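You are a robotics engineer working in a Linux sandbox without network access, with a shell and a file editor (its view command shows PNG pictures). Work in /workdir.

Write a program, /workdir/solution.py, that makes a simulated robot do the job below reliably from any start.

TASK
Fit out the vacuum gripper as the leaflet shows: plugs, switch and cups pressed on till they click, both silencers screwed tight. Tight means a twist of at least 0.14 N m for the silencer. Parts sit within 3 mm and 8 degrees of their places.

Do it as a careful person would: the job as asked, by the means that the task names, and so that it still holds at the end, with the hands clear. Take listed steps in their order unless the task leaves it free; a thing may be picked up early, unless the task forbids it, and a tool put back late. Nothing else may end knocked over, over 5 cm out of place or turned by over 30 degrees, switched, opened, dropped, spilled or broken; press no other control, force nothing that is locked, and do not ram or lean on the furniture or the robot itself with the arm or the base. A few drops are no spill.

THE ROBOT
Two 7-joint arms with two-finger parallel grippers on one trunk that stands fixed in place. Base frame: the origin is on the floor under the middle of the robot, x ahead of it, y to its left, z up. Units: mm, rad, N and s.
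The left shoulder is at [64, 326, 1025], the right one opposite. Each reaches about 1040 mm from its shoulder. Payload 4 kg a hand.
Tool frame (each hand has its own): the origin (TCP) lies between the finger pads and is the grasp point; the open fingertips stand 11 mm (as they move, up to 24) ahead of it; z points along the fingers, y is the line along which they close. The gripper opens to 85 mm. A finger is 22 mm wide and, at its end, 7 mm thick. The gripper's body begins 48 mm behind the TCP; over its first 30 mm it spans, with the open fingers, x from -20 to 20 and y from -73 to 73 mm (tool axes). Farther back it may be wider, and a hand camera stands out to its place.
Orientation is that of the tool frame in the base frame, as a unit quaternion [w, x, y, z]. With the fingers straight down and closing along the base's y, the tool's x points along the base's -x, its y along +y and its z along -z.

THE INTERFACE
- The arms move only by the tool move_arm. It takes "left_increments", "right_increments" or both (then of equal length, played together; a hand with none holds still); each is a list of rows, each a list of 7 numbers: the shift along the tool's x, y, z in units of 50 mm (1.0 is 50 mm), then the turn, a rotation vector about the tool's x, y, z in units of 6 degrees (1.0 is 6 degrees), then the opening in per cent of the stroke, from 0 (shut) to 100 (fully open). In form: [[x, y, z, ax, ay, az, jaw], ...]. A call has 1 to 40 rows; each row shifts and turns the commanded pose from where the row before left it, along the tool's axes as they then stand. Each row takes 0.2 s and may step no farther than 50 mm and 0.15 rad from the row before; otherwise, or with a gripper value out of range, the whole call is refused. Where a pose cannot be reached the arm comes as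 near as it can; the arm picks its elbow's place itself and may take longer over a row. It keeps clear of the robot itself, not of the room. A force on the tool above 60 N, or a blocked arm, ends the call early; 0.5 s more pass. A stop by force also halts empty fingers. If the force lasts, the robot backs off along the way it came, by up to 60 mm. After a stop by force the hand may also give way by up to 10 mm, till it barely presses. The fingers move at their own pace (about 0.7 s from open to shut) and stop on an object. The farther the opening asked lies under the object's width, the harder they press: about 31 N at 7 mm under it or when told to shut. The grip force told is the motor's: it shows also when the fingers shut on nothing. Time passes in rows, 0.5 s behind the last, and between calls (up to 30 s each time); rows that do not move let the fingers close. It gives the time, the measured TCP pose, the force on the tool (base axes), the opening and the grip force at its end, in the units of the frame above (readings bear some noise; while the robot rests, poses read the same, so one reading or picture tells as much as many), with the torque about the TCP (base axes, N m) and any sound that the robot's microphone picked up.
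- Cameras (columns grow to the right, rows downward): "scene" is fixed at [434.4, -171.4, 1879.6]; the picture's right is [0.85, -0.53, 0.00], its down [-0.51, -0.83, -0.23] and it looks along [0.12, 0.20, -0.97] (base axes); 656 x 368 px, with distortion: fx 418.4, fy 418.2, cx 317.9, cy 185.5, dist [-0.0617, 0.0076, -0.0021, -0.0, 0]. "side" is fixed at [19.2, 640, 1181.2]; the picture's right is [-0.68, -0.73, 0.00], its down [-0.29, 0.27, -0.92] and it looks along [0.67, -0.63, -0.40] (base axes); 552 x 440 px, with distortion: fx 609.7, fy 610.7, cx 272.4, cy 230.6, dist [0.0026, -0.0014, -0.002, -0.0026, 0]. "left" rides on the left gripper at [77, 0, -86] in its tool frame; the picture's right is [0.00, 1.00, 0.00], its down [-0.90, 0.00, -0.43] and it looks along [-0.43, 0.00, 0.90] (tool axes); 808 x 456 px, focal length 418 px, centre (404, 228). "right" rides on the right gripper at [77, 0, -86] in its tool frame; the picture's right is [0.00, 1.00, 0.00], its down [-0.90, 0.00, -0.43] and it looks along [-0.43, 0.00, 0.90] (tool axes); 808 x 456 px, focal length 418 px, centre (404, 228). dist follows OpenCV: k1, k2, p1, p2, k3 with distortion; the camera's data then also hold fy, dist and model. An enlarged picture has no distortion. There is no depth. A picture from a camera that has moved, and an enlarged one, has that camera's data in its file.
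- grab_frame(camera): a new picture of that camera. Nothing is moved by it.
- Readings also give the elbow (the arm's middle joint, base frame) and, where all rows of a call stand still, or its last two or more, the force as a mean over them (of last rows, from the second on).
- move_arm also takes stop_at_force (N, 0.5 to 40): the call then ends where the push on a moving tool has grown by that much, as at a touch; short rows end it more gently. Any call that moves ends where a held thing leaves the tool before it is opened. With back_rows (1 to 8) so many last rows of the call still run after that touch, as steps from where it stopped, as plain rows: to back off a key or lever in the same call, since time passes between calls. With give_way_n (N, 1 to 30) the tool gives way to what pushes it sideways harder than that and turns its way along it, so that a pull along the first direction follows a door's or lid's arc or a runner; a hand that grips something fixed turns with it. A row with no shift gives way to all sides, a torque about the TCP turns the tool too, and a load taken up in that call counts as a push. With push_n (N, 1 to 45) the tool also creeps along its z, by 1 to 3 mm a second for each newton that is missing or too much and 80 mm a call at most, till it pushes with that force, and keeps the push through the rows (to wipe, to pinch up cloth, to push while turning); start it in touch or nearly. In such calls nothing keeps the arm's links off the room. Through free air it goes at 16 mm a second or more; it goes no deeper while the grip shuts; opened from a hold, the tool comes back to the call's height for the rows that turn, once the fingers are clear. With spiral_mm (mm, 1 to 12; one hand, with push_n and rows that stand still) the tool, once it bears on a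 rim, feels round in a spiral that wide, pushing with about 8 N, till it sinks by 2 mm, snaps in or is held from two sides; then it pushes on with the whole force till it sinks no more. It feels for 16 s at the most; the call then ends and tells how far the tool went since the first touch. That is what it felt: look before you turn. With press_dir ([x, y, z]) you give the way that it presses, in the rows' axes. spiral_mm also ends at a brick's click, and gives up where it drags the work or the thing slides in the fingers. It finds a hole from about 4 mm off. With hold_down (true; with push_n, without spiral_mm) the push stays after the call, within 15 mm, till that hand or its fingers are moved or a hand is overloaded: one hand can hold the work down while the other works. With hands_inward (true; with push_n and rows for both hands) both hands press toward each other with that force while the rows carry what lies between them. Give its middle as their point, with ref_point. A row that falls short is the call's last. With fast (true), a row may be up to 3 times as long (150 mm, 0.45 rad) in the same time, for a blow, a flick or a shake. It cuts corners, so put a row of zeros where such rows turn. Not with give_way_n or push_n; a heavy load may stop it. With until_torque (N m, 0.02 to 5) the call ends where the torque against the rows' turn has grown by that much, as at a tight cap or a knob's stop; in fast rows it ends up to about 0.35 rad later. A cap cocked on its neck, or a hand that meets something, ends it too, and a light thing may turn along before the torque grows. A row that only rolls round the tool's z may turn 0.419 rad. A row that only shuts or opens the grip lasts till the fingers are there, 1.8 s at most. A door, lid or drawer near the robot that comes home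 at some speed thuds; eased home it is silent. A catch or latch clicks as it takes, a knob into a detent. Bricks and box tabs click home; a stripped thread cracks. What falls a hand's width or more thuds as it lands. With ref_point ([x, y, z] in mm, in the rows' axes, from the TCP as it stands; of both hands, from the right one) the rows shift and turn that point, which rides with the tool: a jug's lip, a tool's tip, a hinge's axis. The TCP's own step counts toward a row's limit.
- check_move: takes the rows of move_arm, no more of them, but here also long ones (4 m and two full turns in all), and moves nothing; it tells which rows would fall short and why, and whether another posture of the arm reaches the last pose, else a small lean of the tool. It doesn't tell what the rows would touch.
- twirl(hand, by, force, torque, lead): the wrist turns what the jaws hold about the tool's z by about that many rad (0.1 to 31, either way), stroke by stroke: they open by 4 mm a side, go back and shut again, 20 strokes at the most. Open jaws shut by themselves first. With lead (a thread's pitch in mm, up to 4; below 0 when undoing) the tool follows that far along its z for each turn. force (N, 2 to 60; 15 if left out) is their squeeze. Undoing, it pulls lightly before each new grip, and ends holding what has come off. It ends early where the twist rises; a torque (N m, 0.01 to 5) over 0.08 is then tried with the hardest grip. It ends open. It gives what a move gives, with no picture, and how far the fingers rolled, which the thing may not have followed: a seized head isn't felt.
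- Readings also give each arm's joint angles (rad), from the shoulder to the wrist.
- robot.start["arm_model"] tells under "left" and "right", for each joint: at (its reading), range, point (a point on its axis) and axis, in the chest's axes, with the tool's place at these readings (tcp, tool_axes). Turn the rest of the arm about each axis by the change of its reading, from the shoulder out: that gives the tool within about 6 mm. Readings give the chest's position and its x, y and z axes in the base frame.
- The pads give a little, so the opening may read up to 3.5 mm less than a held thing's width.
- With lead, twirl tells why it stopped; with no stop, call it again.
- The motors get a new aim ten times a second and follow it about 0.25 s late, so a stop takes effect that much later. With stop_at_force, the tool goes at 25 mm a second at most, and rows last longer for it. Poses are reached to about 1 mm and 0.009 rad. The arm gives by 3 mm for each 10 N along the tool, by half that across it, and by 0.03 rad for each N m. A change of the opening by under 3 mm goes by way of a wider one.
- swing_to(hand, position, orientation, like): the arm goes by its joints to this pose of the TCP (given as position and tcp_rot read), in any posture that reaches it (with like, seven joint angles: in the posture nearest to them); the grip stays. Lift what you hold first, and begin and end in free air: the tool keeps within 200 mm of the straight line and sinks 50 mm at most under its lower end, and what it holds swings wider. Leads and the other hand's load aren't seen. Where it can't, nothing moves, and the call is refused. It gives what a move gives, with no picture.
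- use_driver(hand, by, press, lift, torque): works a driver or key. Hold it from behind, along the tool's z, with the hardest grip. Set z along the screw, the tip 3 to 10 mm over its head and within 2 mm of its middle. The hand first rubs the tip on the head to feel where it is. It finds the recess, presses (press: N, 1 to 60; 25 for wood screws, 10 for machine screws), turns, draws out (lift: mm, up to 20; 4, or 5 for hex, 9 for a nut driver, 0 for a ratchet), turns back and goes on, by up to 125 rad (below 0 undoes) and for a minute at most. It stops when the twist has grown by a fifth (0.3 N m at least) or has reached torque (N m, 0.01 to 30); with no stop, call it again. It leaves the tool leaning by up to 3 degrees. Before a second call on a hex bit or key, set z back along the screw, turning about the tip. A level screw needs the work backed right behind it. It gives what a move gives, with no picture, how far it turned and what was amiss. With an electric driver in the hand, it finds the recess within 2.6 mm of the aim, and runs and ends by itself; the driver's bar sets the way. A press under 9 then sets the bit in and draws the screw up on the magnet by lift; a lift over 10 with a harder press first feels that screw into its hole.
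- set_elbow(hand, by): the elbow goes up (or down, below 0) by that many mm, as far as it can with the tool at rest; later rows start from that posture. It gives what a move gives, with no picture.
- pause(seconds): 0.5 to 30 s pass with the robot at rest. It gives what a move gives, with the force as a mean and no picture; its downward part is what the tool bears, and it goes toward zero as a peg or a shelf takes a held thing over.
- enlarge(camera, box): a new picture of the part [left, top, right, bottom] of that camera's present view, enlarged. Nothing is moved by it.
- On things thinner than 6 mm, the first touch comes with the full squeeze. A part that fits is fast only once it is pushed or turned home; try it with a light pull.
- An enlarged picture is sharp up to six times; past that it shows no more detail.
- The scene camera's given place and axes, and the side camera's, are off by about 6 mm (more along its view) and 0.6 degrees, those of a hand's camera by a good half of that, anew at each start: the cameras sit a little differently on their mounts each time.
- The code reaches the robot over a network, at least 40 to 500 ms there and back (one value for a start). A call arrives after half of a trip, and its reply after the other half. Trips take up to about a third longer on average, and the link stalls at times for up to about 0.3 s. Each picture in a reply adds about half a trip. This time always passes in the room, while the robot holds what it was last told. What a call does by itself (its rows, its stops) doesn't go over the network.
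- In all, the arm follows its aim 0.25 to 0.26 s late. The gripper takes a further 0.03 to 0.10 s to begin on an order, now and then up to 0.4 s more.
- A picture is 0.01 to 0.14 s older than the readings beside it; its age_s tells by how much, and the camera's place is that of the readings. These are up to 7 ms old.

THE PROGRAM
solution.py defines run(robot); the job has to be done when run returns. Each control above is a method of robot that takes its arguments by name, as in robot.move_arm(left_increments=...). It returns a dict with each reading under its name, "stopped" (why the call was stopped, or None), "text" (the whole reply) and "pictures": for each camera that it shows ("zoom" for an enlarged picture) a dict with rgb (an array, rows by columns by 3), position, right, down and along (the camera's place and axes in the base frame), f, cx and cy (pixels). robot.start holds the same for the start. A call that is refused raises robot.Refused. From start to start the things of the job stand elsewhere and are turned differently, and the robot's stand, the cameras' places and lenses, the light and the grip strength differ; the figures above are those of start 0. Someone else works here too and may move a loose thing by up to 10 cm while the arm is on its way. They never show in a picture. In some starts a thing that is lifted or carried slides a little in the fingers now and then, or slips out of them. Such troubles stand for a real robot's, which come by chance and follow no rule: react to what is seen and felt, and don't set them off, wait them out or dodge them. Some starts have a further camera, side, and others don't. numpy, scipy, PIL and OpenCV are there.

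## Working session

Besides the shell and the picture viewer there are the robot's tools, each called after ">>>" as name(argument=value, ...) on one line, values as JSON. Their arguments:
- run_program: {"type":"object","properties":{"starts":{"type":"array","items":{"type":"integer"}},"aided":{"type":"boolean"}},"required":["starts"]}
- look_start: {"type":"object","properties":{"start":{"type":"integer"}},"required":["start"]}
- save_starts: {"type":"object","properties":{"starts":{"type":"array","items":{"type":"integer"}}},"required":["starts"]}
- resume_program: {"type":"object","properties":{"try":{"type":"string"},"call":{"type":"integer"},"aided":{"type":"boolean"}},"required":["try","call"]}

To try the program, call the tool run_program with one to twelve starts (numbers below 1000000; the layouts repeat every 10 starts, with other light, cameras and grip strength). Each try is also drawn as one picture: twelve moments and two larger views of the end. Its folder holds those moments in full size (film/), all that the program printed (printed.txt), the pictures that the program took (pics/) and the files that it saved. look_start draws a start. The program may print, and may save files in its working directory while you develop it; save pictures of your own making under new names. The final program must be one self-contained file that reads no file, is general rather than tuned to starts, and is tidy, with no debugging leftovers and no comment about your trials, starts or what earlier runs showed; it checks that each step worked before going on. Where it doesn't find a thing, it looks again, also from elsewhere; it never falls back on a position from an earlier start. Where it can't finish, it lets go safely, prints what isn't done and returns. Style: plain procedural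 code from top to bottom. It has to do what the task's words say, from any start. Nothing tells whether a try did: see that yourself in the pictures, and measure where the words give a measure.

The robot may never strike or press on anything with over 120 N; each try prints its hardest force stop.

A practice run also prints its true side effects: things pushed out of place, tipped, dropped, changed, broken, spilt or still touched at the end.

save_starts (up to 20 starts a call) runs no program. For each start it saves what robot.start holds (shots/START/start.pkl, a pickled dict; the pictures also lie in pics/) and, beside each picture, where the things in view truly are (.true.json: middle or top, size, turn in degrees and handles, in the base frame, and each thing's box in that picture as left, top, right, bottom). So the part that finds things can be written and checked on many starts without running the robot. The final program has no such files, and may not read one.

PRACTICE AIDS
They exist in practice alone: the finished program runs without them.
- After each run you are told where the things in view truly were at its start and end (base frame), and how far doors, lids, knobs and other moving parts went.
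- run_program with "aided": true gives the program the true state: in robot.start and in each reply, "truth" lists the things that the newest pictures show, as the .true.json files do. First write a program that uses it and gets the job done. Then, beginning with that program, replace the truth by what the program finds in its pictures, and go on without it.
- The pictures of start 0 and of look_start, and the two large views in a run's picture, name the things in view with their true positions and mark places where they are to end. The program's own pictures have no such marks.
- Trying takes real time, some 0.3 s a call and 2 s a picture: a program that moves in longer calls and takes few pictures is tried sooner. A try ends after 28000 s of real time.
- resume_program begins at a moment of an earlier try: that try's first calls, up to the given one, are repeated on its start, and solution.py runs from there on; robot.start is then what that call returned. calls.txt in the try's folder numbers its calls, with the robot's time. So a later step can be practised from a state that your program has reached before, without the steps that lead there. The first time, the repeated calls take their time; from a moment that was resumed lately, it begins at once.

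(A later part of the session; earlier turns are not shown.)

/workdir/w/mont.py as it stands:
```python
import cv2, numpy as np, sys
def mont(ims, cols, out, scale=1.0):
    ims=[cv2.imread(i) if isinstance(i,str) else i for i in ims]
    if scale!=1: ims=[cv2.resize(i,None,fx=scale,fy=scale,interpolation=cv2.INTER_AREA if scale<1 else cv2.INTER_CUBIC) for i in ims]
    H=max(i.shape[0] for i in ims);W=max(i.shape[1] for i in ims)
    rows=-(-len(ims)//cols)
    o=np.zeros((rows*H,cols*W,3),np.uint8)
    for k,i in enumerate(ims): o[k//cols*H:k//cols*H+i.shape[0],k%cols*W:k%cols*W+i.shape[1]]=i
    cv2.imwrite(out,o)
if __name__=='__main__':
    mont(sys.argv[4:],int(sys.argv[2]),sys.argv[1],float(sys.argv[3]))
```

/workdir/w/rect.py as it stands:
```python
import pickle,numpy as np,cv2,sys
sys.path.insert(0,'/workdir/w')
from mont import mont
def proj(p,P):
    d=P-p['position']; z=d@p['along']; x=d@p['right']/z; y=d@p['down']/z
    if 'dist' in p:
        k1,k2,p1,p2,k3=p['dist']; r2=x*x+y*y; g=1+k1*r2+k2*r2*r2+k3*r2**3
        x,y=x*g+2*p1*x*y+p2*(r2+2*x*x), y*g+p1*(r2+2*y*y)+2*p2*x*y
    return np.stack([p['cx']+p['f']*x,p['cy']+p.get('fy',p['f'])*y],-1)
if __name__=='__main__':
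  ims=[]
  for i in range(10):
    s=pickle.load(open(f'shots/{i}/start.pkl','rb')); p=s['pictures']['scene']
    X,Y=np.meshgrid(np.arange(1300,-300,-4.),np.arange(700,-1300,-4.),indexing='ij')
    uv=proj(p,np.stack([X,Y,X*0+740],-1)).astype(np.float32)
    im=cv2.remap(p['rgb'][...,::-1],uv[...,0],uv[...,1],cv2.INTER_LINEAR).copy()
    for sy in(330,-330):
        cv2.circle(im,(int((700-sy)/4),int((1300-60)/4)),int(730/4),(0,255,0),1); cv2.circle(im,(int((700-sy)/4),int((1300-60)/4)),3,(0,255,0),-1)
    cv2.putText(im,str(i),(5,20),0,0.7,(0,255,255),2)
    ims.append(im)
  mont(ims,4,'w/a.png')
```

View /workdir/start0/pics/000_scene.png

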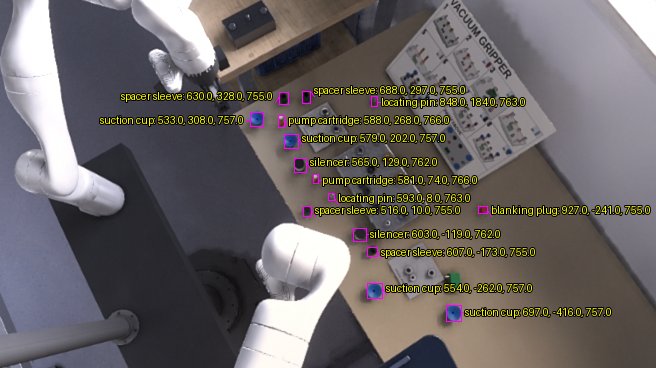

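```bash
cd /workdir; cat w/bodyfit3.py; cat w/partfit.py; ls runs/004_start0/pics runs/005_start0/pics runs/006_start7/pics runs/007_start7/pics; cat shots/0/pics/*scene*.true.json | head -c 2500; python3 - <<'E'
import pickle
s=pickle.load(open('shots/0/start.pkl','rb'))
for k,v in s.items():
    if k not in('pictures',): print(k,':',str(v)[:1500])
E
```

```text
import sys; sys.path.insert(0,'/workdir/w')
import vis
from bodyfit import *
def project(v,P):
    d=(P-v['c'])@v['C']; xy=d[...,:2]/d[...,2:]
    xy=xy*(1+v.get('df',0)+v.get('k1',0)*(xy**2).sum(-1,keepdims=True))
    return xy*v['f']+[v['cx']-.5,v['cy']-.5]
vis.project=project
G.update(pu=100,pv=52,ph=42,pr=6,pr2=2.4,bu=104,bv=0,bh=16,br=10.5,r1u=-45,r2u=15,rv=48,rh=26,rr=11.5,g1u=50,g1v=-50,g2u=-45,g2v=-2,gh=14,gr=10.5,slu=-23,ssu=-1,sv=-46,sr=9.5,sh=12,U=124,V=74)
L=pickle.load(open('runs/006_start7/log.pkl','rb'))
V=[mkview(p) for p in L]; VT=[mkview(p,1) for p in L]
m0=np.array([-4.35,1.5,-1.6,-.001,0,-.0045]); B=np.array([520,-498.6,790.]); RB=rot([0,0,np.radians(-135)])
P0=[P@RB.T+B for P in model(G)]; PP=np.vstack(P0); offs=np.r_[0,np.cumsum([len(p) for p in P0])]
use=[0]+[1]*99
x=np.r_[0,0,0,np.tile(m0,8)]
for it,(rng,ids) in enumerate([(4,[0]),(3,[0]),(4,[0,2,3]),(3,[0,2,3]),(3,[0,2,3]),(3,[0,2,3])]):
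    m=x[3:].reshape(8,6); obs=[]
    for g in range(8):
      for j in ids:
        v=V[4*g+j]; mount(v,m[g]); v['df'],v['k1']=x[:2]; o=[]
        for k,a,b,w,n,q in contours(v,P0,use):
            if len(q)==0: continue
            off,s=search(v,q,n,rng); ok=(s>0.25)
            if int(sys.argv[1]): ok&=(P0[k][a,2]>791)|(P0[k][b,2]>791)
            o.append((k,a[ok],b[ok],w[ok],n[ok],((q*n).sum(1)+off)[ok]))
        obs.append((v,g,np.concatenate([offs[k]+a for k,a,*_ in o]),np.concatenate([offs[k]+b for k,a,b,*_ in o]),*[np.concatenate([t[i] for t in o]) for i in(3,4,5)]))
    def res(x,split=0):
        m=x[3:].reshape(8,6); r=[]
        for v,g,a,b,w,n,d in obs:
            mount(v,m[g]); v['df'],v['k1']=x[:2]; r.append((project(v,PP[a]*(1-w[:,None])+PP[b]*w[:,None])*n).sum(1)-d+x[2])
        if split: return r
        return np.concatenate(r+[x[:2]*float(sys.argv[2])])
    x=least_squares(res,x,loss='cauchy',f_scale=0.5,x_scale='jac',max_nfev=10).x
print(it,np.median(abs(res(x))),x[:3]*[1000,1000,1])
m=x[3:].reshape(8,6)
for name,W in(('given',V),('tcp',VT)):
    def r2(y):
        R=rot([y[4],y[5],y[3]]); r=[]
        for g in range(8):
            v=mount(dict(V[4*g]),m[g]); c=R@(v['c']-B)+B+y[:3]; C=R@v['C']
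            w=mount(dict(W[4*g]),y[6:12]); pt=np.array([0,0,230.])
            r+=[(c+C@pt)-(w['c']+w['C']@pt),Rot.from_matrix(C@w['C'].T).as_rotvec()*150]
        return np.concatenate(r+[y[6:9]*0.03])
    y=least_squares(r2,np.zeros(12)).x; print(name,y[:3],y[3:6]*1000,y[6:9],y[9:]*1000,'rms',r2(y)[:-3].reshape(8,6).std(0))
import sys; sys.path.insert(0,'/workdir/w')
from vis import *
from mont import mont
L=pickle.load(open('runs/004_start0/log.pkl','rb'))
def fr(*zr): return np.vstack([ring(r,z) for z,r in zr])
M={'cup':(0,[533,308],(180,330,160,215),dict(rb=11,zb=15,r1=17,z1=20,r2=11,z2=25,r3=19.5,rh=3,zh=25),lambda g:[fr((0,g['rb']-.7),(.7,g['rb']),(g['zb'],g['rb'])),fr((g['zb'],g['rb']),(g['z1'],g['r1']),(g['z2'],g['r2'])),fr((g['z2'],g['r2']),(34,g['r3'])),fr((34,g['r3']-.5)),fr((g['zh'],g['rh']))]),
'cart':(3,[581,74],0,dict(r=7,z1=5,z2=17,z3=45,rc=5),lambda g:[fr((0,g['r']-1),(1,g['r']),(g['z1'],g['r'])),fr((g['z1'],g['r']),(g['z2'],g['r'])),fr((g['z2'],g['r']),(g['z3']-.7,g['r']),(g['z3'],g['r']-.7)),fr((g['z3'],g['rc']),(51,g['rc']),(52,g['rc']-1))]),
'sil':(3,[565,129],0,dict(r=15,z1=11,r1=14.3,z2=37,r2=14.5),lambda g:[fr((0,g['r']),(g['z1'],g['r'])),fr((g['z1'],g['r1']),(g['z2'],g['r1'])),fr((g['z2'],g['r2']),(42.5,g['r2']),(44,g['r2']-1.5))]),
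'pin':(4,[593,8],0,dict(r=6,z1=36,r2=2),lambda g:[fr((0,g['r']-1),(1,g['r']),(g['z1'],g['r']),(46,g['r2']))]),
'sleeve':(4,[516,10],0,dict(r=10.5,rh=7.5),lambda g:[fr((0,g['r']),(30,g['r'])),fr((30,g['rh']))]),
'plug':(5,[927,-241],0,dict(rs=5,z1=11,r=8),lambda g:[fr((0,g['rs']-1),(1,g['rs']),(g['z1'],g['rs'])),fr((g['z1'],g['r']),(29.3,g['r']),(30,g['r']-.7))])}
foot={'cup':(275,308),'cart':(391,204),'sil':(271,315),'pin':(267,306),'sleeve':(488,413),'plug':(272,262)}
ims=[]
for name,(i,xy,_,G,f) in M.items():
    v=mkview(L[i]); keys=list(G); P=np.r_[xy,740.]
    d=(np.array(foot[name])-project(v,P))/v['f']*((P-v['c'])@v['C'][:,2])
    x=np.r_[d,[G[k] for k in keys]]; x0=x.copy()
    def un(x): return [p+P+v['C'][:,:2]@x[:2] for p in f(dict(zip(keys,x[2:])))]
    for rng,nf in((14,2),(10,2),(10,99),(8,99),(6,99),(4,99),(3,99)):
        obs=[]
        for k,a,b,w,n,q in contours(v,un(x),[1]*9,3):
            if len(q): off,s=search(v,q,n,rng); ok=s>.2; obs.append((k,a[ok],b[ok],w[ok],n[ok],((q*n).sum(1)+off)[ok]))
        def res(y):
            xx=x.copy();xx[:nf]=y;pc=un(xx)
            return np.concatenate([(project(v,pc[k][a]*(1-w[:,None])+pc[k][b]*w[:,None])*n).sum(1)-d for k,a,b,w,n,d in obs]+[(xx-x0)[2:]*.3])
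        x[:nf]=least_squares(res,x[:nf],loss='soft_l1',f_scale=1).x
    print(name,{k:round(float(a),2) for k,a in zip(keys,x[2:])})
    u,vv=project(v,un(x)[0].mean(0)+[0,0,15]).astype(int); u=np.clip(u,130,552-130); vv=np.clip(vv,140,443-140)
    ims.append(draw(v,un(x),[1]*9,2)[2*vv-280:2*vv+280,2*u-260:2*u+260])
mont(ims,3,'w/a.png')
runs/004_start0/pics:
000_left.json
000_left.png
000_right.json
000_right.png
000_scene.json
000_scene.png
000_side.json
000_side.png
001_zoom.json
001_zoom.png
002_zoom.json
002_zoom.png
003_zoom.json
003_zoom.png
004_zoom.json
004_zoom.png
005_zoom.json
005_zoom.png
006_zoom.json
006_zoom.png
007_zoom.json
007_zoom.png
011_right.json
011_right.png
013_right.json
013_right.png
016_right.json
016_right.png
018_right.json
018_right.png
019_zoom.json
019_zoom.png
022_right.json
022_right.png
024_right.json
024_right.png

runs/005_start0/pics:
000_left.json
000_left.png
000_right.json
000_right.png
000_scene.json
000_scene.png
000_side.json
000_side.png
002_right.json
002_right.png
005_right.json
005_right.png
007_left.json
007_left.png
010_left.json
010_left.png
014_right.json
014_right.png
015_zoom.json
015_zoom.png
016_zoom.json
016_zoom.png
018_right.json
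018_right.png
019_zoom.json
019_zoom.png
020_zoom.json
020_zoom.png
023_right.json
023_right.png
024_zoom.json
024_zoom.png
025_zoom.json
025_zoom.png
027_right.json
027_right.png
028_zoom.json
028_zoom.png
029_zoom.json
029_zoom.png
032_right.json
032_right.png
033_zoom.json
033_zoom.png
035_right.json
035_right.png
036_zoom.json
036_zoom.png
038_right.json
038_right.png
040_zoom.json
040_zoom.png

runs/006_start7/pics:
000_left.json
000_left.png
000_right.json
000_right.png
000_scene.json
000_scene.png
000_side.json
000_side.png
006_right.json
006_right.png
007_right.json
007_right.png
008_zoom.json
008_zoom.png
009_zoom.json
009_zoom.png
012_right.json
012_right.png
013_right.json
013_right.png
014_zoom.json
014_zoom.png
016_zoom.json
016_zoom.png
019_right.json
019_right.png
020_right.json
020_right.png
021_zoom.json
021_zoom.png
022_zoom.json
022_zoom.png
025_right.json
025_right.png
026_right.json
026_right.png
027_zoom.json
027_zoom.png
028_zoom.json
028_zoom.png
031_right.json
031_right.png
032_right.json
032_right.png
033_zoom.json
033_zoom.png
034_zoom.json
034_zoom.png
037_right.json
037_right.png
038_right.json
038_right.png
039_zoom.json
039_zoom.png
040_zoom.json
040_zoom.png
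043_right.json
043_right.png
044_right.json
044_right.png
045_zoom.json
045_zoom.png
046_zoom.json
046_zoom.png
049_right.json
049_right.png
050_right.json
050_right.png
051_zoom.json
051_zoom.png
052_zoom.json
052_zoom.png

runs/007_start7/pics:
000_left.json
000_left.png
000_right.json
000_right.png
000_scene.json
000_scene.png
000_side.json
000_side.png
006_zoom.json
006_zoom.png
009_zoom.json
009_zoom.png
014_zoom.json
014_zoom.png
018_zoom.json
018_zoom.png
034_zoom.json
034_zoom.png
050_zoom.json
050_zoom.png
058_zoom.json
058_zoom.png
060_right.json
060_right.png
062_zoom.json
062_zoom.png
064_right.json
064_right.png
065_zoom.json
065_zoom.png
068_right.json
068_right.png
069_zoom.json
069_zoom.png
{"time_s": 0.0, "things": [{"name": "spacer sleeve", "centre": [688.0, 297.0, 755.0], "size": [21.0, 21.0, 30.0], "yaw": 65.0, "tilt": 0, "foot_top_z": [740.0, 770.0], "box": [302, 91, 310, 103]}, {"name": "spacer sleeve", "centre": [630.0, 328.0, 755.0], "size": [21.0, 21.0, 30.0], "yaw": 55.0, "tilt": 0, "foot_top_z": [740.0, 770.0], "box": [279, 92, 288, 104]}, {"name": "spacer sleeve", "centre": [607.0, -173.0, 755.0], "size": [21.0, 21.0, 30.0], "yaw": 137.0, "tilt": 0, "foot_top_z": [740.0, 770.0], "box": [367, 247, 377, 256]}, {"name": "spacer sleeve", "centre": [516.0, 10.0, 755.0], "size": [21.0, 21.0, 30.0], "yaw": -23.0, "tilt": 0, "foot_top_z": [740.0, 770.0], "box": [303, 206, 311, 216]}, {"name": "pump cartridge", "centre": [581.0, 74.0, 766.0], "size": [14.0, 14.0, 52.0], "yaw": 176.0, "tilt": 0, "foot_top_z": [740.0, 792.0], "box": [313, 174, 318, 183]}, {"name": "locating pin", "centre": [848.0, 184.0, 763.0], "size": [12.0, 12.0, 46.0], "yaw": 99.0, "tilt": 0, "foot_top_z": [740.0, 786.0], "box": [371, 96, 377, 106]}, {"name": "pump cartridge", "centre":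 [588.0, 268.0, 766.0], "size": [14.0, 14.0, 52.0], "yaw": 94.0, "tilt": 0, "foot_top_z": [740.0, 792.0], "box": [278, 115, 284, 127]}, {"name": "locating pin", "centre": [593.0, 8.0, 763.0], "size": [12.0, 12.0, 46.0], "yaw": -176.0, "tilt": 0, "foot_top_z": [740.0, 786.0], "box": [328, 193, 334, 200]}, {"name": "suction cup", "centre": [579.0, 202.0, 757.0], "size": [39.0, 39.0, 34.0], "yaw": 97.0, "tilt": 0, "foot_top_z": [740.0, 774.0], "box": [284, 134, 298, 148]}, {"name": "suction cup", "centre": [533.0, 308.0, 757.0], "size": [39.0, 39.0, 34.0], "yaw": -68.0, "tilt": 0, "foot_top_z": [740.0, 774.0], "box": [250, 112, 263, 126]}, {"name": "suction cup", "centre": [554.0, -262.0, 757.0], "size": [39.0, 39.0, 34.0], "yaw": -148.0, "tilt": 0, "foot_top_z": [740.0, 774.0], "box": [367, 283, 382, 298]}, {"name": "suction cup", "centre": [697.0, -416.0, 757.0], "size": [39.0, 39.0, 34.0], "yaw": -175.0, "tilt": 0, "foot_top_z": [740.0, 774.0], "box": [446, 305, 461, 321]}, {"name": "silencer", "centre": [565.0, 129.0, 762.0], "size": [30.0, 30.0, 44.0], "yaw": -55.0, "tilt": 0, "foot_top_z": [740.0, 784.0], "box": [294, 158, 306, 172]}, {"name": "blanking plug", "centre": [927.0, -241.0, 755.0], "size": [16.0, 16.0, 30.0], "yaw": -15.0, "tilt": 0, "foot_top_z": [740.0, 770.0], "box": [478, 206, 487, 213]}, {"name": "silencer", "centre": [603.0, -119.0, 762.0], "size": [30.0, 30.0, 44.0], stopped : None
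text : t: 0.0
left_position: [456.5, 294.8, 1040.4]
left_tcp_rot: [0.0, 0.0, 1.0, 0.0]
left_ft_force: [0.2, 0.6, -0.5]
left_wrist_torque: [0.02, -0.02, -0.02]
left_opening: 85.3
left_finger_force: 0.1
left_joint angles: [2.304, -0.806, 1.391, 1.644, 0.792, 1.649, 2.231]
left_elbow: [269.0, 543.4, 1321.5]
right_position: [439.0, -136.6, 1048.7]
right_tcp_rot: [0.0, 0.0, 1.0, 0.0]
right_ft_force: [0.0, 0.1, -1.0]
right_wrist_torque: [-0.01, 0.0, 0.04]
right_opening: 85.2
right_finger_force: 0.1
right_joint angles: [-0.019, 0.367, -0.703, 1.491, 0.239, 1.372, 2.443]
right_elbow: [207.2, -338.7, 1416.5]
chest position: [-0.1, 0.0, 1024.9]
chest axes: [[1.0, -0.0004, 0.0], [0.0004, 1.0, 0.0], [0.0, 0.0, 1.0]]
t : 0.0
left_position : [456.5, 294.8, 1040.4]
left_tcp_rot : [0.0, 0.0, 1.0, 0.0]
left_ft_force : [0.2, 0.6, -0.5]
left_wrist_torque : [0.02, -0.02, -0.02]
left_opening : 85.3
left_finger_force : 0.1
left_joint angles : [2.304, -0.806, 1.391, 1.644, 0.792, 1.649, 2.231]
left_elbow : [269.0, 543.4, 1321.5]
right_position : [439.0, -136.6, 1048.7]
right_tcp_rot : [0.0, 0.0, 1.0, 0.0]
right_ft_force : [0.0, 0.1, -1.0]
right_wrist_torque : [-0.01, 0.0, 0.04]
right_opening : 85.2
right_finger_force : 0.1
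right_joint angles : [-0.019, 0.367, -0.703, 1.491, 0.239, 1.372, 2.443]
right_elbow : [207.2, -338.7, 1416.5]
chest position : [-0.1, 0.0, 1024.9]
chest axes : [[1.0, -0.0004, 0.0], [0.0004, 1.0, 0.0], [0.0, 0.0, 1.0]]
arm_model : {'left': {'at': [2.30436, -0.80669, 1.39033, 1.64323, 0.79308, 1.64986, 2.23053], 'range': [[-3.05433, 3.05433], [-2.19911, 2.19911], [-3.05433, 3.05433], [0.03491, 2.53073], [-3.05433, 3.05433], [-2.04204, 2.04204], [-3.05433, 3.05433]], 'point': [[60.0, 330.0, -128.4], [64.0, 326.4, 0.0], [170.4, 435.0, 145.6], [268.4, 545.3, 295.6], [391.9, 378.7, 316.7], [456.5, 295.1, 325.0], [456.4, 295.0, 157.6]], 'axis': [[0.0, 0.0, -1.0], [0.7428, -0.6695, 0.0], [0.4834, 0.5363, 0.6919], [0.589, 0.3854, -0.7103], [0.6109, -0.7878, 0.0791], [0.7902, 0.6128, -0.0001], [0.0, -0.0002, -1.0]], 'slides': [False, False, False, False, False, False, False], 'tcp': [456.4, 295.0, 15.5], 'tool_axes': [[-1.0, 0.0001, 0.0], [0.0001, 1.0, -0.0002], [0.0, -0.0002, -1.0]]}, 'right': {'at': [-0.01972, 0.36704, -0.70372, 1.49069, 0.23894, 1.37096, 2.44294], 'range': [[-3.05433, 3.05433], [-2.19911, 2.19911], [-3.05433, 3.05433], [0.03491, 2.53073], [-3.05433, 3.05433], [-2.04204, 2.04204], [-3.05433, 3.05433]], 'point': [[60.0, -330.0, -128.4], [59.9, -335.4, 0.0], [135.3, -343.2, 196.4], [207.0, -339.8, 394.2], [359.7, -203.5, 354.4], [439.1, -136.6, 333.4], [439.0, -136.4, 166.0]], 'axis': [[0.0, 0.0, 1.0], [0.0198, 0.9998, 0.0], [-0.3588, 0.0071, -0.9334], [-0.5888, 0.7742, 0.2322], [-0.7507, -0.6303, 0.198], [-0.6429, 0.7659, 0.0003], [-0.0001, -0.0005, 1.0]], 'slides': [False, False, False, False, False, False, False], 'tcp': [439.0, -136.3, 23.9], 'tool_axes': [[-1.0, 0.0004, -0.0001], [0.0004, 
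```

```bash
cd /workdir; python3 w/findbody.py; python3 w/mont.py w/b.png 2 1 runs/006_start7/pics/006_right.png runs/006_start7/pics/012_right.png runs/007_start7/pics/060_right.png runs/007_start7/pics/065_zoom.png runs/007_start7/pics/018_zoom.png runs/007_start7/pics/034_zoom.png
```

```text
0 {'scene': (2.53, [717.0, -38.0], 270), 'right': (1.62, [712.0, -41.0], 268), 'left': (0.85, [757.0, -54.0], 160)}
   u -366.4241331942769 450.5758668057231 v -201.48834460984085 209.51165539015918 robot [ -38.424 -717.488 -790.   ]
1 {'scene': (2.29, [509.0, -491.0], 226), 'right': (2.47, [522.0, -496.0], 226), 'left': (0.7, [856.0, -352.0], 170)}
   u -383.1350621408985 395.3895039454904 v -206.0026051282811 150.37921258973893 robot [  12.845 -707.341 -790.   ]
2 {'scene': (2.11, [724.0, -30.0], 270), 'right': (0.96, [768.0, 56.0], 26), 'left': (1.92, [722.0, -33.0], 272)}
   u -373.5065685582111 412.4934314417889 v -205.3674720089491 80.63252799105095 robot [ -29.507 -724.367 -790.   ]
3 {'scene': (2.54, [724.0, -89.0], 270), 'right': (2.04, [707.0, -82.0], 268), 'left': (0.84, [575.0, -77.0], 108)}
   u -362.0422627917834 423.9577372082166 v -194.40632989042658 95.59367010957345 robot [ -89.042 -724.406 -790.   ]
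4 {'scene': (2.39, [624.0, -540.0], 224), 'right': (2.52, [621.0, -533.0], 224), 'left': (1.08, [807.0, 159.0], 202)}
   u -312.80081133779424 362.48616469535864 v -219.2977848137874 139.20535324779223 robot [  59.137 -823.167 -790.   ]
5 {'scene': (2.43, [523.0, -493.0], 228), 'right': (2.18, [520.0, -501.0], 224), 'left': (0.6, [456.0, -351.0], 58)}
   u -355.2542256192168 431.0485150602241 v -202.9102323502423 150.64315824303154 robot [  20.927 -718.391 -790.   ]
6 {'scene': (1.94, [417.0, -596.0], 226), 'right': (2.55, [412.0, -603.0], 226), 'left': (0.75, [462.0, -202.0], 124)}
   u -332.6817958459642 399.8808294632991 v -184.21681320884673 149.53758751120375 robot [-126.207 -715.961 -790.   ]
7 {'scene': (1.55, [529.0, -492.0], 224), 'right': (1.31, [511.0, -490.0], 226), 'left': (0.81, [732.0, -288.0], 8)}
   u -342.4286420330536 424.78221555435044 v -208.54106320935895 109.65698832458747 robot [  25.974 -721.901 -790.   ]
8 {'scene': (2.03, [459.0, -623.0], 224), 'right': (2.19, [442.0, -637.0], 224), 'left': (0.35, [516.0, 71.0], 226)}
   u -365.8768800117011 431.03246238553805 v -208.34652869624682 89.34542618328973 robot [-115.561 -764.84  -790.   ]
9 {'scene': (2.54, [550.0, -535.0], 222), 'right': (2.41, [561.0, -536.0], 224), 'left': (0.79, [721.0, -386.0], 172)}
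   u -381.19028043812904 360.56473302655934 v -208.7681724811739 124.27912145769005 robot [  10.547 -766.675 -790.   ]
```

View /workdir/w/a.png

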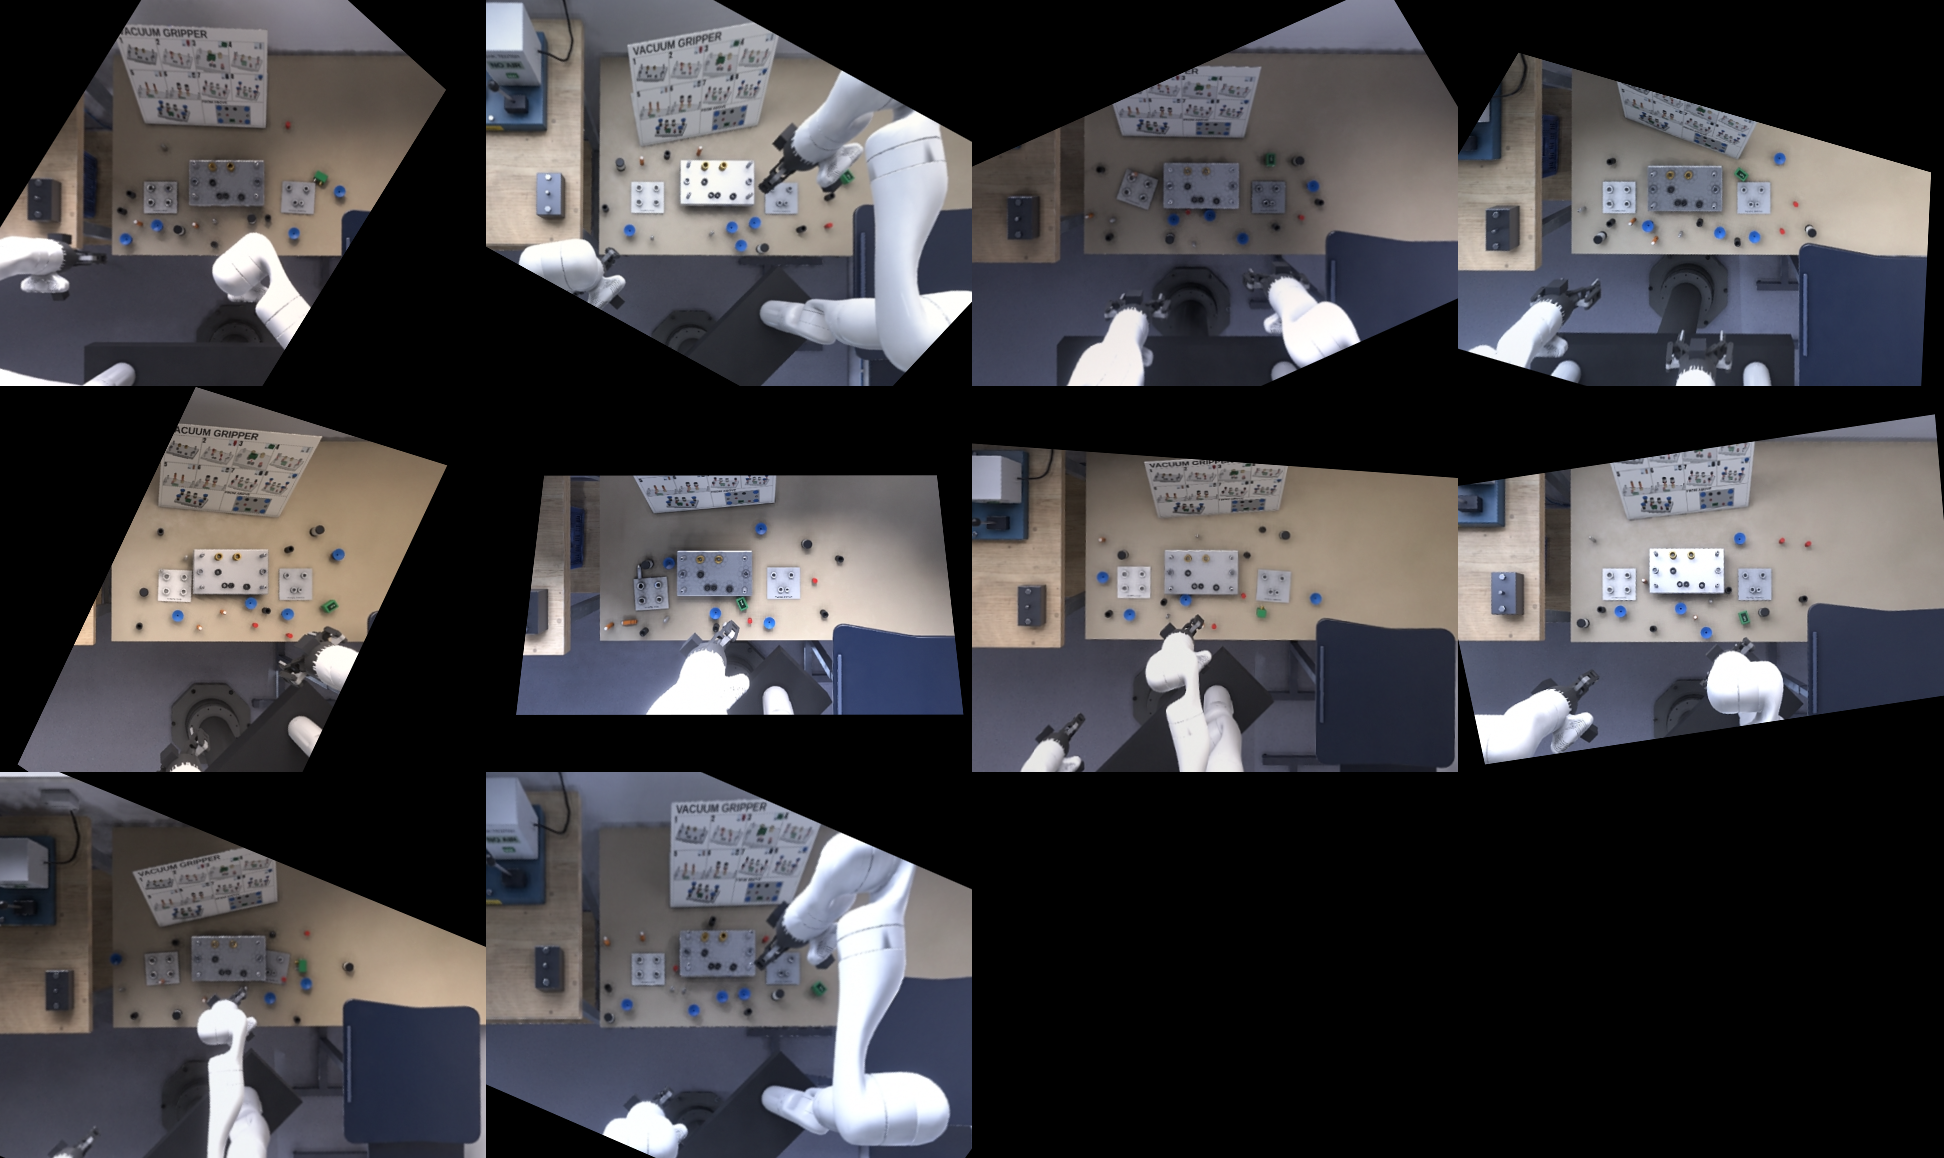

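View /workdir/w/b.png

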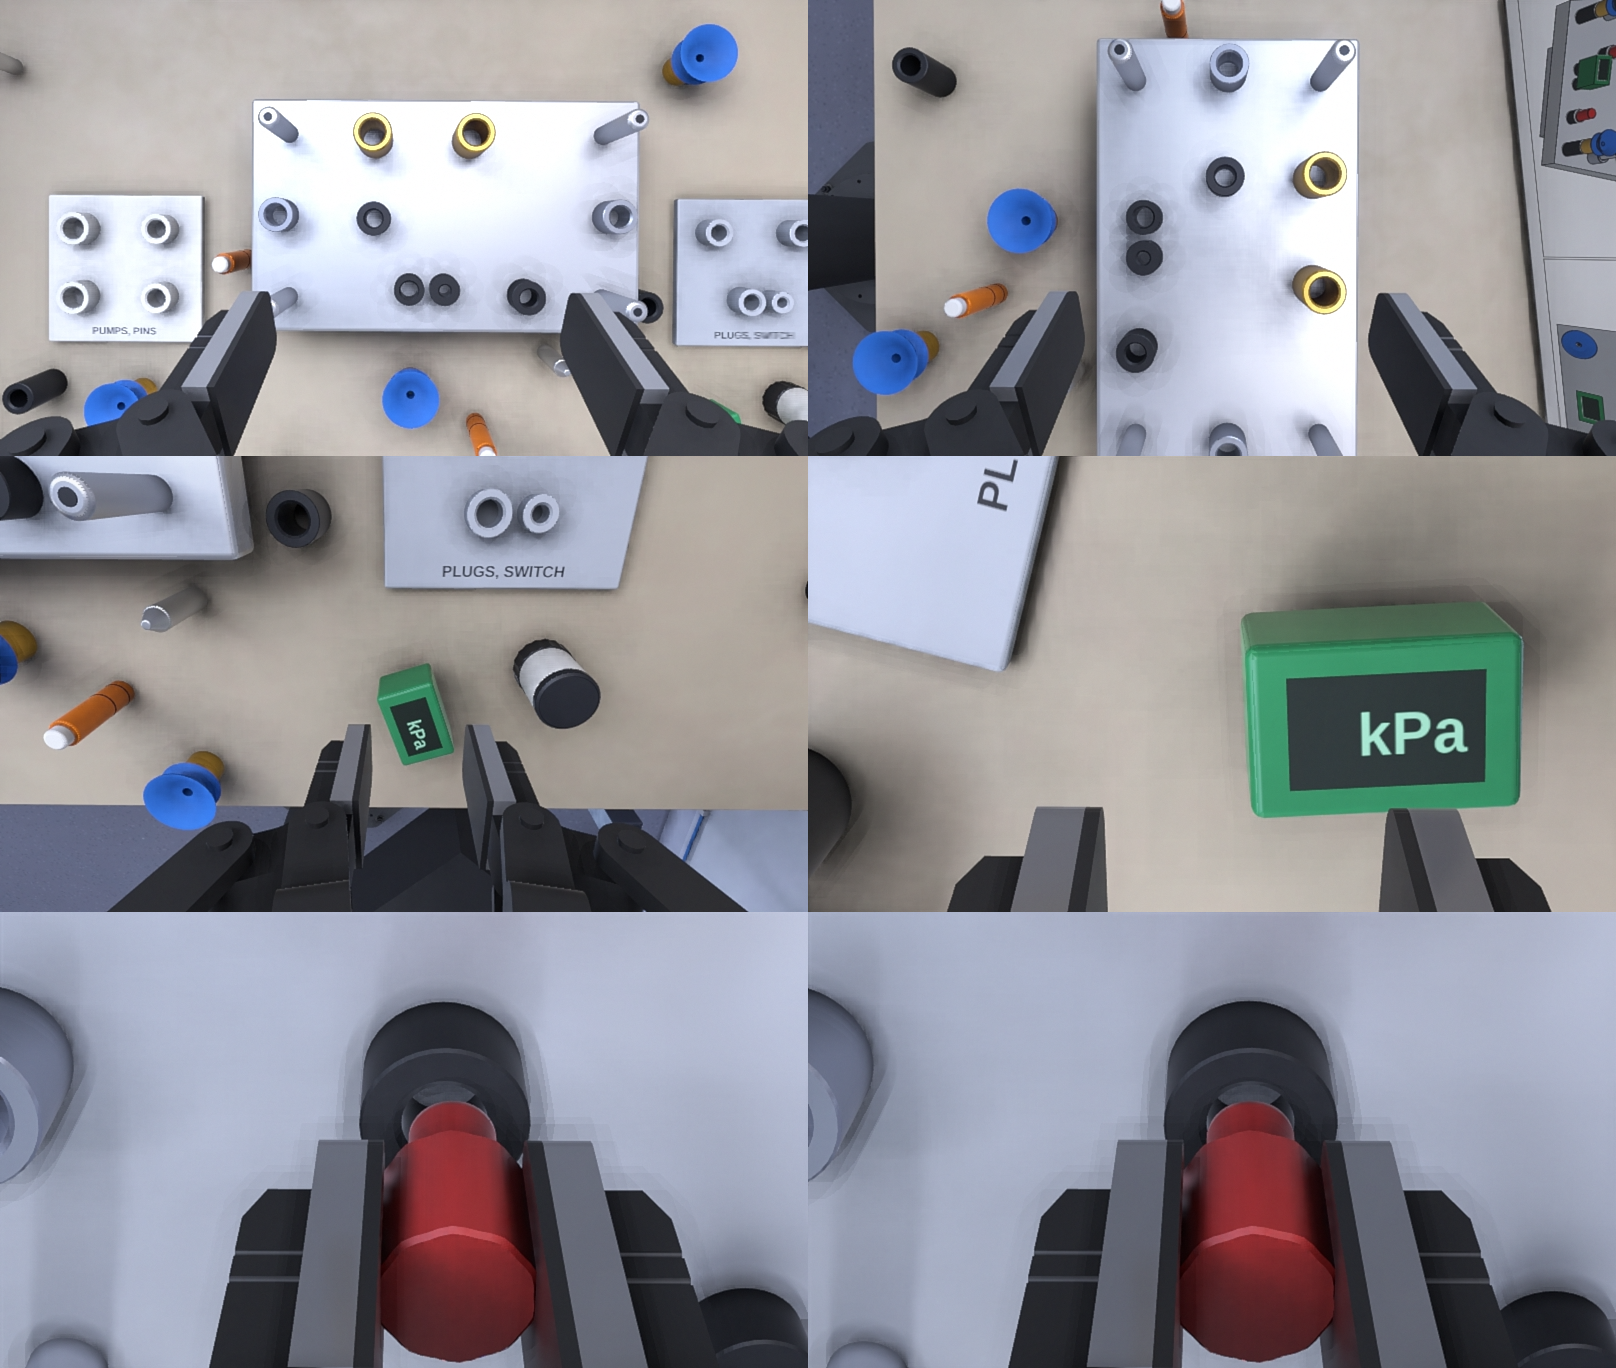

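```bash
cd /workdir; python3 - <<'E'
import json,glob,numpy as np,pickle,re
fr=pickle.load(open('w/frames.pkl','rb'))
for i in range(10):
    B,a=fr[i]
    if i==7: B,a=np.array([519.8,-498.4,790.3]),np.radians(-135.18)
    R=np.array([[np.cos(a),-np.sin(a),0],[np.sin(a),np.cos(a),0],[0,0,1]])
    T={(t['name'],*t['centre'],t.get('tilt')) for f in glob.glob(f'shots/{i}/pics/*.true.json') for t in json.load(open(f))['things']}
    print(i,len(T),'; '.join(f"{t[0].split()[1][:4] if ' ' in t[0] else 'sil'} {tuple(int(x) for x in np.round(R.T@(np.array(t[1:4])-B))[:2])}{'' if not t[4] else ' T'+str(t[4])}" for t in sorted(T)))
E
cat runs/007_start7/printed.txt | cut -c1-330 | head -60
```

```text
0 16 plug (451, -149); plug (203, 210); pin (-46, -124); pin (-222, 131); cart (-112, -136); cart (-306, -129); sil (-167, -152); sil (81, -114); slee (-48, -201); slee (135, -110); slee (-366, -87); slee (-335, -29); cup (-346, -184); cup (224, -163); cup (-240, -138); cup (378, -20)
1 16 plug (390, -125); plug (250, 150); pin (-16, -155); pin (-221, -172); cart (-60, 128); cart (-257, 93); sil (159, -206); sil (-332, 81); slee (297, -137); slee (395, -25); slee (-170, 118); slee (-383, -68); cup (83, -198); cup (130, -119); cup (52, -135); cup (-298, -147)
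2 16 plug (349, -112); plug (-38, -95); pin (-18, -205); pin (-294, -123); cart (-374, -108); cart (-220, 34); sil (-100, -185); sil (336, 81); slee (-308, -182); slee (264, -146); slee (412, -60); slee (-338, 49); cup (147, -182); cup (-87, -119); cup (35, -104); cup (385, -4)
3 16 plug (327, -154); plug (373, -62); pin (-22, -166); pin (-362, -82); cart (-110, -187); cart (-186, -122); sil (-299, -179); sil (424, -153); slee (174, -194); slee (-264, -129); slee (44, -127); slee (-263, 83); cup (231, -170); cup (113, -157); cup (-132, -135); cup (316, 96)
4 16 plug (201, -219); plug (83, -184); pin (-155, 46); pin (-237, 1); cart (-26, -139); cart (-108, -192); sil (295, 139); sil (-297, -72); slee (123, -134); slee (201, 76); slee (-313, -188); slee (-240, 135); cup (191, -144); cup (362, 57); cup (66, -108); cup (-182, -151)
5 16 plug (345, -26); plug (123, -163); pin (-163, -160); pin (-260, 4) T90; cart (-294, -172) T90; cart (-355, -181); sil (318, 98); sil (-225, 30); slee (379, -141); slee (431, 47); slee (7, -189); slee (-240, -203); cup (189, -168); cup (7, -134); cup (162, 151); cup (-149, 35)
6 16 plug (53, -184); plug (154, -78); pin (-106, -151); pin (-6, 125); cart (12, -179); cart (-333, 111); sil (295, 130); sil (-262, 60); slee (166, 61); slee (219, 150); slee (-121, -102); slee (-311, -144); cup (400, -85); cup (-44, -92); cup (-237, -143); cup (-328, -16)
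7 16 plug (414, 97); plug (324, 108); pin (81, -101); pin (-322, 111); cart (29, -155); cart (-144, -32); sil (263, -136); sil (-353, -176); slee (399, -91); slee (142, -61); slee (-116, -194); slee (-293, -129); cup (65, -206); cup (-21, -125); cup (179, 112); cup (-224, -136)
8 16 plug (208, -68); plug (290, 89); pin (80, -100); pin (-348, -101); cart (-65, -136); cart (-211, -73); sil (431, -27); sil (-159, -188); slee (254, -208); slee (171, 84); slee (-308, -191); slee (-164, 60); cup (284, -82); cup (160, -131); cup (-12, -174); cup (-366, 6)
9 16 plug (164, 59); plug (-144, -39); pin (-117, -116); pin (-156, -112); cart (-259, 70); cart (-381, 54); sil (205, -132); sil (-373, -209); slee (105, -190); slee (361, 90); slee (-16, 124); slee (-378, -104); cup (88, -130); cup (13, -139); cup (-83, -185); cup (-311, -165)
swing left [ 400  400 1100] err [-0.2 -0.1  0.1] [-0.004  0.002  0.004] stop None t 7.1 q [-0.178, 0.08, 0.037, 1.6, -0.007, 1.459, 0.218] like [-0.2   0.08  0.    1.6   0.    1.46  0.2 ]
swing right [ 450 -350 1050] err [ 0.1 -0.1 -0.1] [ 0.002 -0.002  0.004] stop None t 15.3 q [-0.079, 0.209, -0.028, 1.611, 0.003, 1.325, 0.047] like [-0.05  0.21  0.    1.61 -0.    1.32  0.05]
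go right [ 366 -803  900] err [ 2.8 -1.   1.3] [ 0.0008  0.0018 -0.0014] F [0.6, -0.1, 0.8] open 29.9 0.1 stop None t 19.3 q [-0.836, 0.731, 0.304, 1.279, -0.22, 1.162, 0.37]
go right [ 366.  -803.   823.4] err [-0.3 -1.2  1.4] [ 0.0008  0.0018 -0.004 ] F [-0.8, -0.4, -0.1] open 29.9 0.1 stop None t 21.7 q [-0.836, 0.822, 0.304, 1.374, -0.267, 0.984, 0.414]
go right [ 366.  -803.   778.4] err [-0.7  2.2 -2.1] [ 0.0008  0.0018 -0.004 ] F [0.6, -1.2, -0.1] open 29.9 0.1 stop None t 24.4 q [-0.843, 0.888, 0.281, 1.419, -0.288, 0.873, 0.428]
  mv {} [365.1, -801.2, 776.6] F [-0.1, -0.6, 1.3] T [0.03, 0.01, -0.03] open 16.1 39.5 {'stopped': None, 't': 26.2, "right joints allow a turn about the tool's z of": [4.014, -3.491]}
go right [ 366 -803  900] err [ 0.1  0.1 -0.9] [-0.0008 -0.0018 -0.0014] F [-0.3, 0.7, -0.7] open 16.1 40.4 stop None t 28.3 q [-0.829, 0.731, 0.319, 1.29, -0.23, 1.159, 0.38]
go right [ 550.3 -465.3  900.3] err [ 2.5 -0.2 -0.8] [0.     0.     0.0005] F [0.8, 1.1, 0.2] open 16.1 40.2 stop None t 32.2 q [-0.093, 0.616, 0.295, 1.506, -0.195, 1.049, -0.353]
go right [ 550.3 -465.3  846.7] err [-0.  -0.9  1.3] [0.     0.     0.0005] F [-0.6, 0.1, 0.2] open 16.1 40.0 stop None t 34.2 q [-0.103, 0.682, 0.276, 1.576, -0.22, 0.915, -0.33]
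  mv {} [551.2, -466.8, 847.9] F [0.5, -0.2, -0.1] T [-0.02, -0.03, 0.0] open 16.1 39.8 {'stopped': None, 't': 36.3, "right joints allow a turn about the tool's z of": [3.316, -4.363]}
  mv {} [551.9, -465.9, 848.2] F [0.0, 0.5, 1.0] T [-0.01, -0.02, 0.0] open 16.1 40.0 {'stopped': None, 't': 37.9, "right joints allow a turn about the tool's z of": [3.316, -4.363]}
  mv {} [551.9, -465.9, 848.3] F [0.1, 0.2, -1.1] T [-0.04, 0.03, 0.01] open 16.1 39.7 {'stopped': None, 't': 39.4, "right joints allow a turn about the tool's z of": [3.316, -4.363]}
  mv {} [551.9, -465.9, 848.2] F [-0.7, 0.6, 0.2] T [0.02, 0.02, 0.02] open 16.1 39.8 {'stopped': None, 't': 40.9, "right joints allow a turn about the tool's z of": [3.316, -4.363]}
  mv {} [552.7, -466.6, 848.1] F [0.3, -1.2, 0.2] T [-0.01, -0.01, 0.01] open 16.1 39.5 {'stopped': None, 't': 42.5, "right joints allow a turn about the tool's z of": [3.316, -4.363]}
  mv {} [552.7, -466.6, 848.2] F [-0.5, 0.1, 0.1] T [-0.01, 0.02, 0.03] open 16.1 39.8 {'stopped': None, 't': 44.0, "right joints allow a turn about the tool's z of": [3.316, -4.363]}
  mv {} [552.2, -465.1, 849.1] F [0.5, 0.8, -0.9] T [-0.03, -0.02, 0.0] open 16.1 39.7 {'stopped': None, 't': 45.5, "right joints allow a turn about the tool's z of": [3.316, -4.363]}
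  mv {} [552.2, -465.1, 849.0] F [0.0, -0.2, -0.6] T [-0.02, -0.04, -0.02] open 16.1 39.6 {'stopped': None, 't': 47.1, "right joints allow a turn about the tool's z of": [3.316, -4.363]}
  mv {} [552.4, -465.3, 848.0] F [0.1, -0.6, 0.0] T [0.04, 0.02, 0.01] open 16.1 39.9 {'stopped': None, 't': 48.6, "right joints allow a turn about the tool's z of": [3.316, -4.363]}
  mv {} [552.4, -465.3, 848.1] F [0.4, -0.4, -0.6] T [0.01, 0.01, 0.01] open 16.1 40.0 {'stopped': None, 't': 50.1, "right joints allow a turn about the tool's z of": [3.316, -4.363]}
go right [ 550.3 -465.3  846.7] err [0.1 0.4 0.5] [0.     0.     0.0005] F [-0.9, -0.6, -0.1] open 16.1 39.4 stop None t 51.6 q [-0.101, 0.682, 0.276, 1.578, -0.22, 0.911, -0.332]
go right [ 550.3 -465.3  846.7] err [-0.2  0.6 -0.8] [0.     0.     0.0005] F [-0.8, -0.3, -0.3] open 16.1 39.7 stop None t 53.2 q [-0.101, 0.684, 0.276, 1.58, -0.22, 0.909, -0.332]
  mv {} [550.2, -464.8, 844.1] F [-0.1, -1.2, -0.5] T [-0.01, -0.02, -0.05] open 16.1 40.1 {'stopped': None, 't': 55.6, "right joints allow a turn about the tool's z of": [3.316, -4.363]}
  mv {} [550.4, -465.0, 841.6] F [0.7, 0.3, -0.6] T [0.03, 0.03, -0.02] open 16.1 39.5 {'stopped': None, 't': 57.3, "right joints allow a turn about the tool's z of": [3.316, -4.363]}
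  mv {} [550.6, -465.0, 840.2] F [-0.1, -0.2, 1.1] T [0.0, 0.01, -0.01] open 16.1 39.4 {'stopped': None, 't': 59.0, "right joints allow a turn about the tool's z of": [3.316, -4.363]}
  mv {} [550.7, -464.9, 840.1] F [-1.4, 0.0, 4.4] T [-0.01, 0.0, -0.03] open 16.1 40.0 {'stopped': None, 't': 60.8, "right joints allow a turn about the tool's z of": [3.316, -4.363]}
  mv {} [550.9, -464.6, 840.0] F [-1.5, -0.7, 8.5] T [-0.08, -0.01, 0.03] open 16.1 40.2 {'stopped': None, 't': 62.5, "right joints allow a turn about the tool's z of": [3.316, -4.363]}
  mv {} [550.8, -464.6, 840.0] F [-1.5, -0.8, 10.4] T [-0.03, -0.02, 0.02] open 16.1 39.3 {'stopped': None, 't': 64.2, "right joints allow a turn about the tool's z of": [3.316, -4.363]}
  mv {} [550.8, -464.6, 839.9] F [-3.1, -0.1, 14.2] T [-0.04, 0.02, -0.01] open 16.1 40.1 {'stopped': None, 't': 65.9, "right joints allow a turn about the tool's z of": [3.316, -4.363]}
  mv {} [550.8, -464.7, 839.9] F [-3.4, 2.5, 17.2] T [-0.01, 0.02, -0.01] open 16.1 39.9 {'stopped': None, 't': 67.6, "right joints allow a turn about the tool's z of": [3.316, -4.363]}
  mv {} [551.0, -464.7, 839.8] F [-4.1, 1.8, 20.9] T [-0.03, 0.07, 0.0] open 16.1 39.9 {'stopped': None, 't': 69.4, "right joints allow a turn about the tool's z of": [3.316, -4.363]}
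  mv {} [552.1, -464.9, 839.8] F [-6.0, 0.8, 23.8] T [-0.01, 0.08, -0.01] open 16.1 39.6 {'stopped': None, 't': 71.1, "right joints allow a turn about the tool's z of": [3.316, -4.363]}
  mv {} [552.9, -465.2, 840.1] F [-4.5, 2.0, 27.5] T [-0.03, 0.04, 0.0] open 16.1 40.0 {'stopped': None, 't': 72.8, "right joints allow a turn about the tool's z of": [3.316, -4.363]}
  mv {} [553.9, -465.2, 839.6] F [-4.7, 1.8, 28.7] T [-0.01, 0.08, -0.04] open 16.1 39.6 {'stopped': None, 't': 74.6, "right joints allow a turn about the tool's z of": [3.316, -4.363]}
t: 74.6
left_position: [399.3, 400.4, 1100.1]
left_tcp_rot: [0.002, 1.0, -0.002, 0.001]
left_ft_force: [-0.5, -0.2, 0.0]
left_mean force: [-0.09, 0.15, 0.02]
left_wrist_torque: [0.03, 0.01, 0.0]
left_opening: 85.4
left_finger_force: 0.1
left_joint angles: [-0.178, 0.08, 0.037, 1.6, -0.007, 1.459, 0.218]
left_elbow: [92.1, 341.9, 1444.1]
right_position: [553.9, -465.2, 839.6]
right_tcp_rot: [-0.001, 0.924, -0.383, 0.008]
right_ft_force: [-4.7, 1.8, 28.7]
right_mean force: [-4.42, 0.76, 29.0]
right_wrist_torque: [-0.01, 0.08, -0.04]
right_opening: 16.1
right_finger_force: 39.6
right_joint angles: [-0.103, 0.693, 0.271, 1.588, -0.225, 0.874, -0.328]
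right_elbow: [325.1, -361.3, 1348.1]
right joints allow a turn about the tool's z of: [3.316, -4.363]
chest position: [-0.6, 0.3, 1024.7]
chest axes: [[1.0, 0.0, 0.0007], [0.0, 1.0, -0.0005], [-0.0007, 0.0005, 1.0]]
  mv {} [554.6, -465.5, 839.7] F [0.3, 1.2, 22.7] T [0.01, -0.06, 0.02] open 16.1 39.6 {'stopped': None, 't': 76.9, "right joints allow a turn about the tool's z of": [3.316, -4.363]}
  mv {} [554.5, -465.6, 839.7] F [1.1, 0.5, 18.3] T [-0.03, -0.08, -0.02] open 16.1 40.0 {'stopped': None, 't': 78.7, "right joints allow a turn about the tool's z of": [3.316, -4.363]}
  mv {} [554.4, -465.7, 839.8] F [0.2, 0.3, 14.3] T [0.01, -0.07, 0.01] open 16.1 39.8 {'stopped': None, 't': 80.4, "right joints allow a turn about the tool's z of": [3.316, -4.363]}
  mv {} [554.0, -466.1, 840.1] F [0.4, -0.2, 0.5] T [0.02, 0.02, -0.02] open 29.6 0.1 {'stopped': None, 't': 82.8, "right joints allow a turn about the tool's z of": [3.316, -4.363]}
  mv {} [551.5, -463.4, 890.0] F [0.0, 0.0, -0.1] T [0.03, 0.04, -0.01] open 29.6 0.1 {'stopped': None, 't': 84.3, "right joints allow a turn about the tool's z of": [3.316, -4.363]}
```

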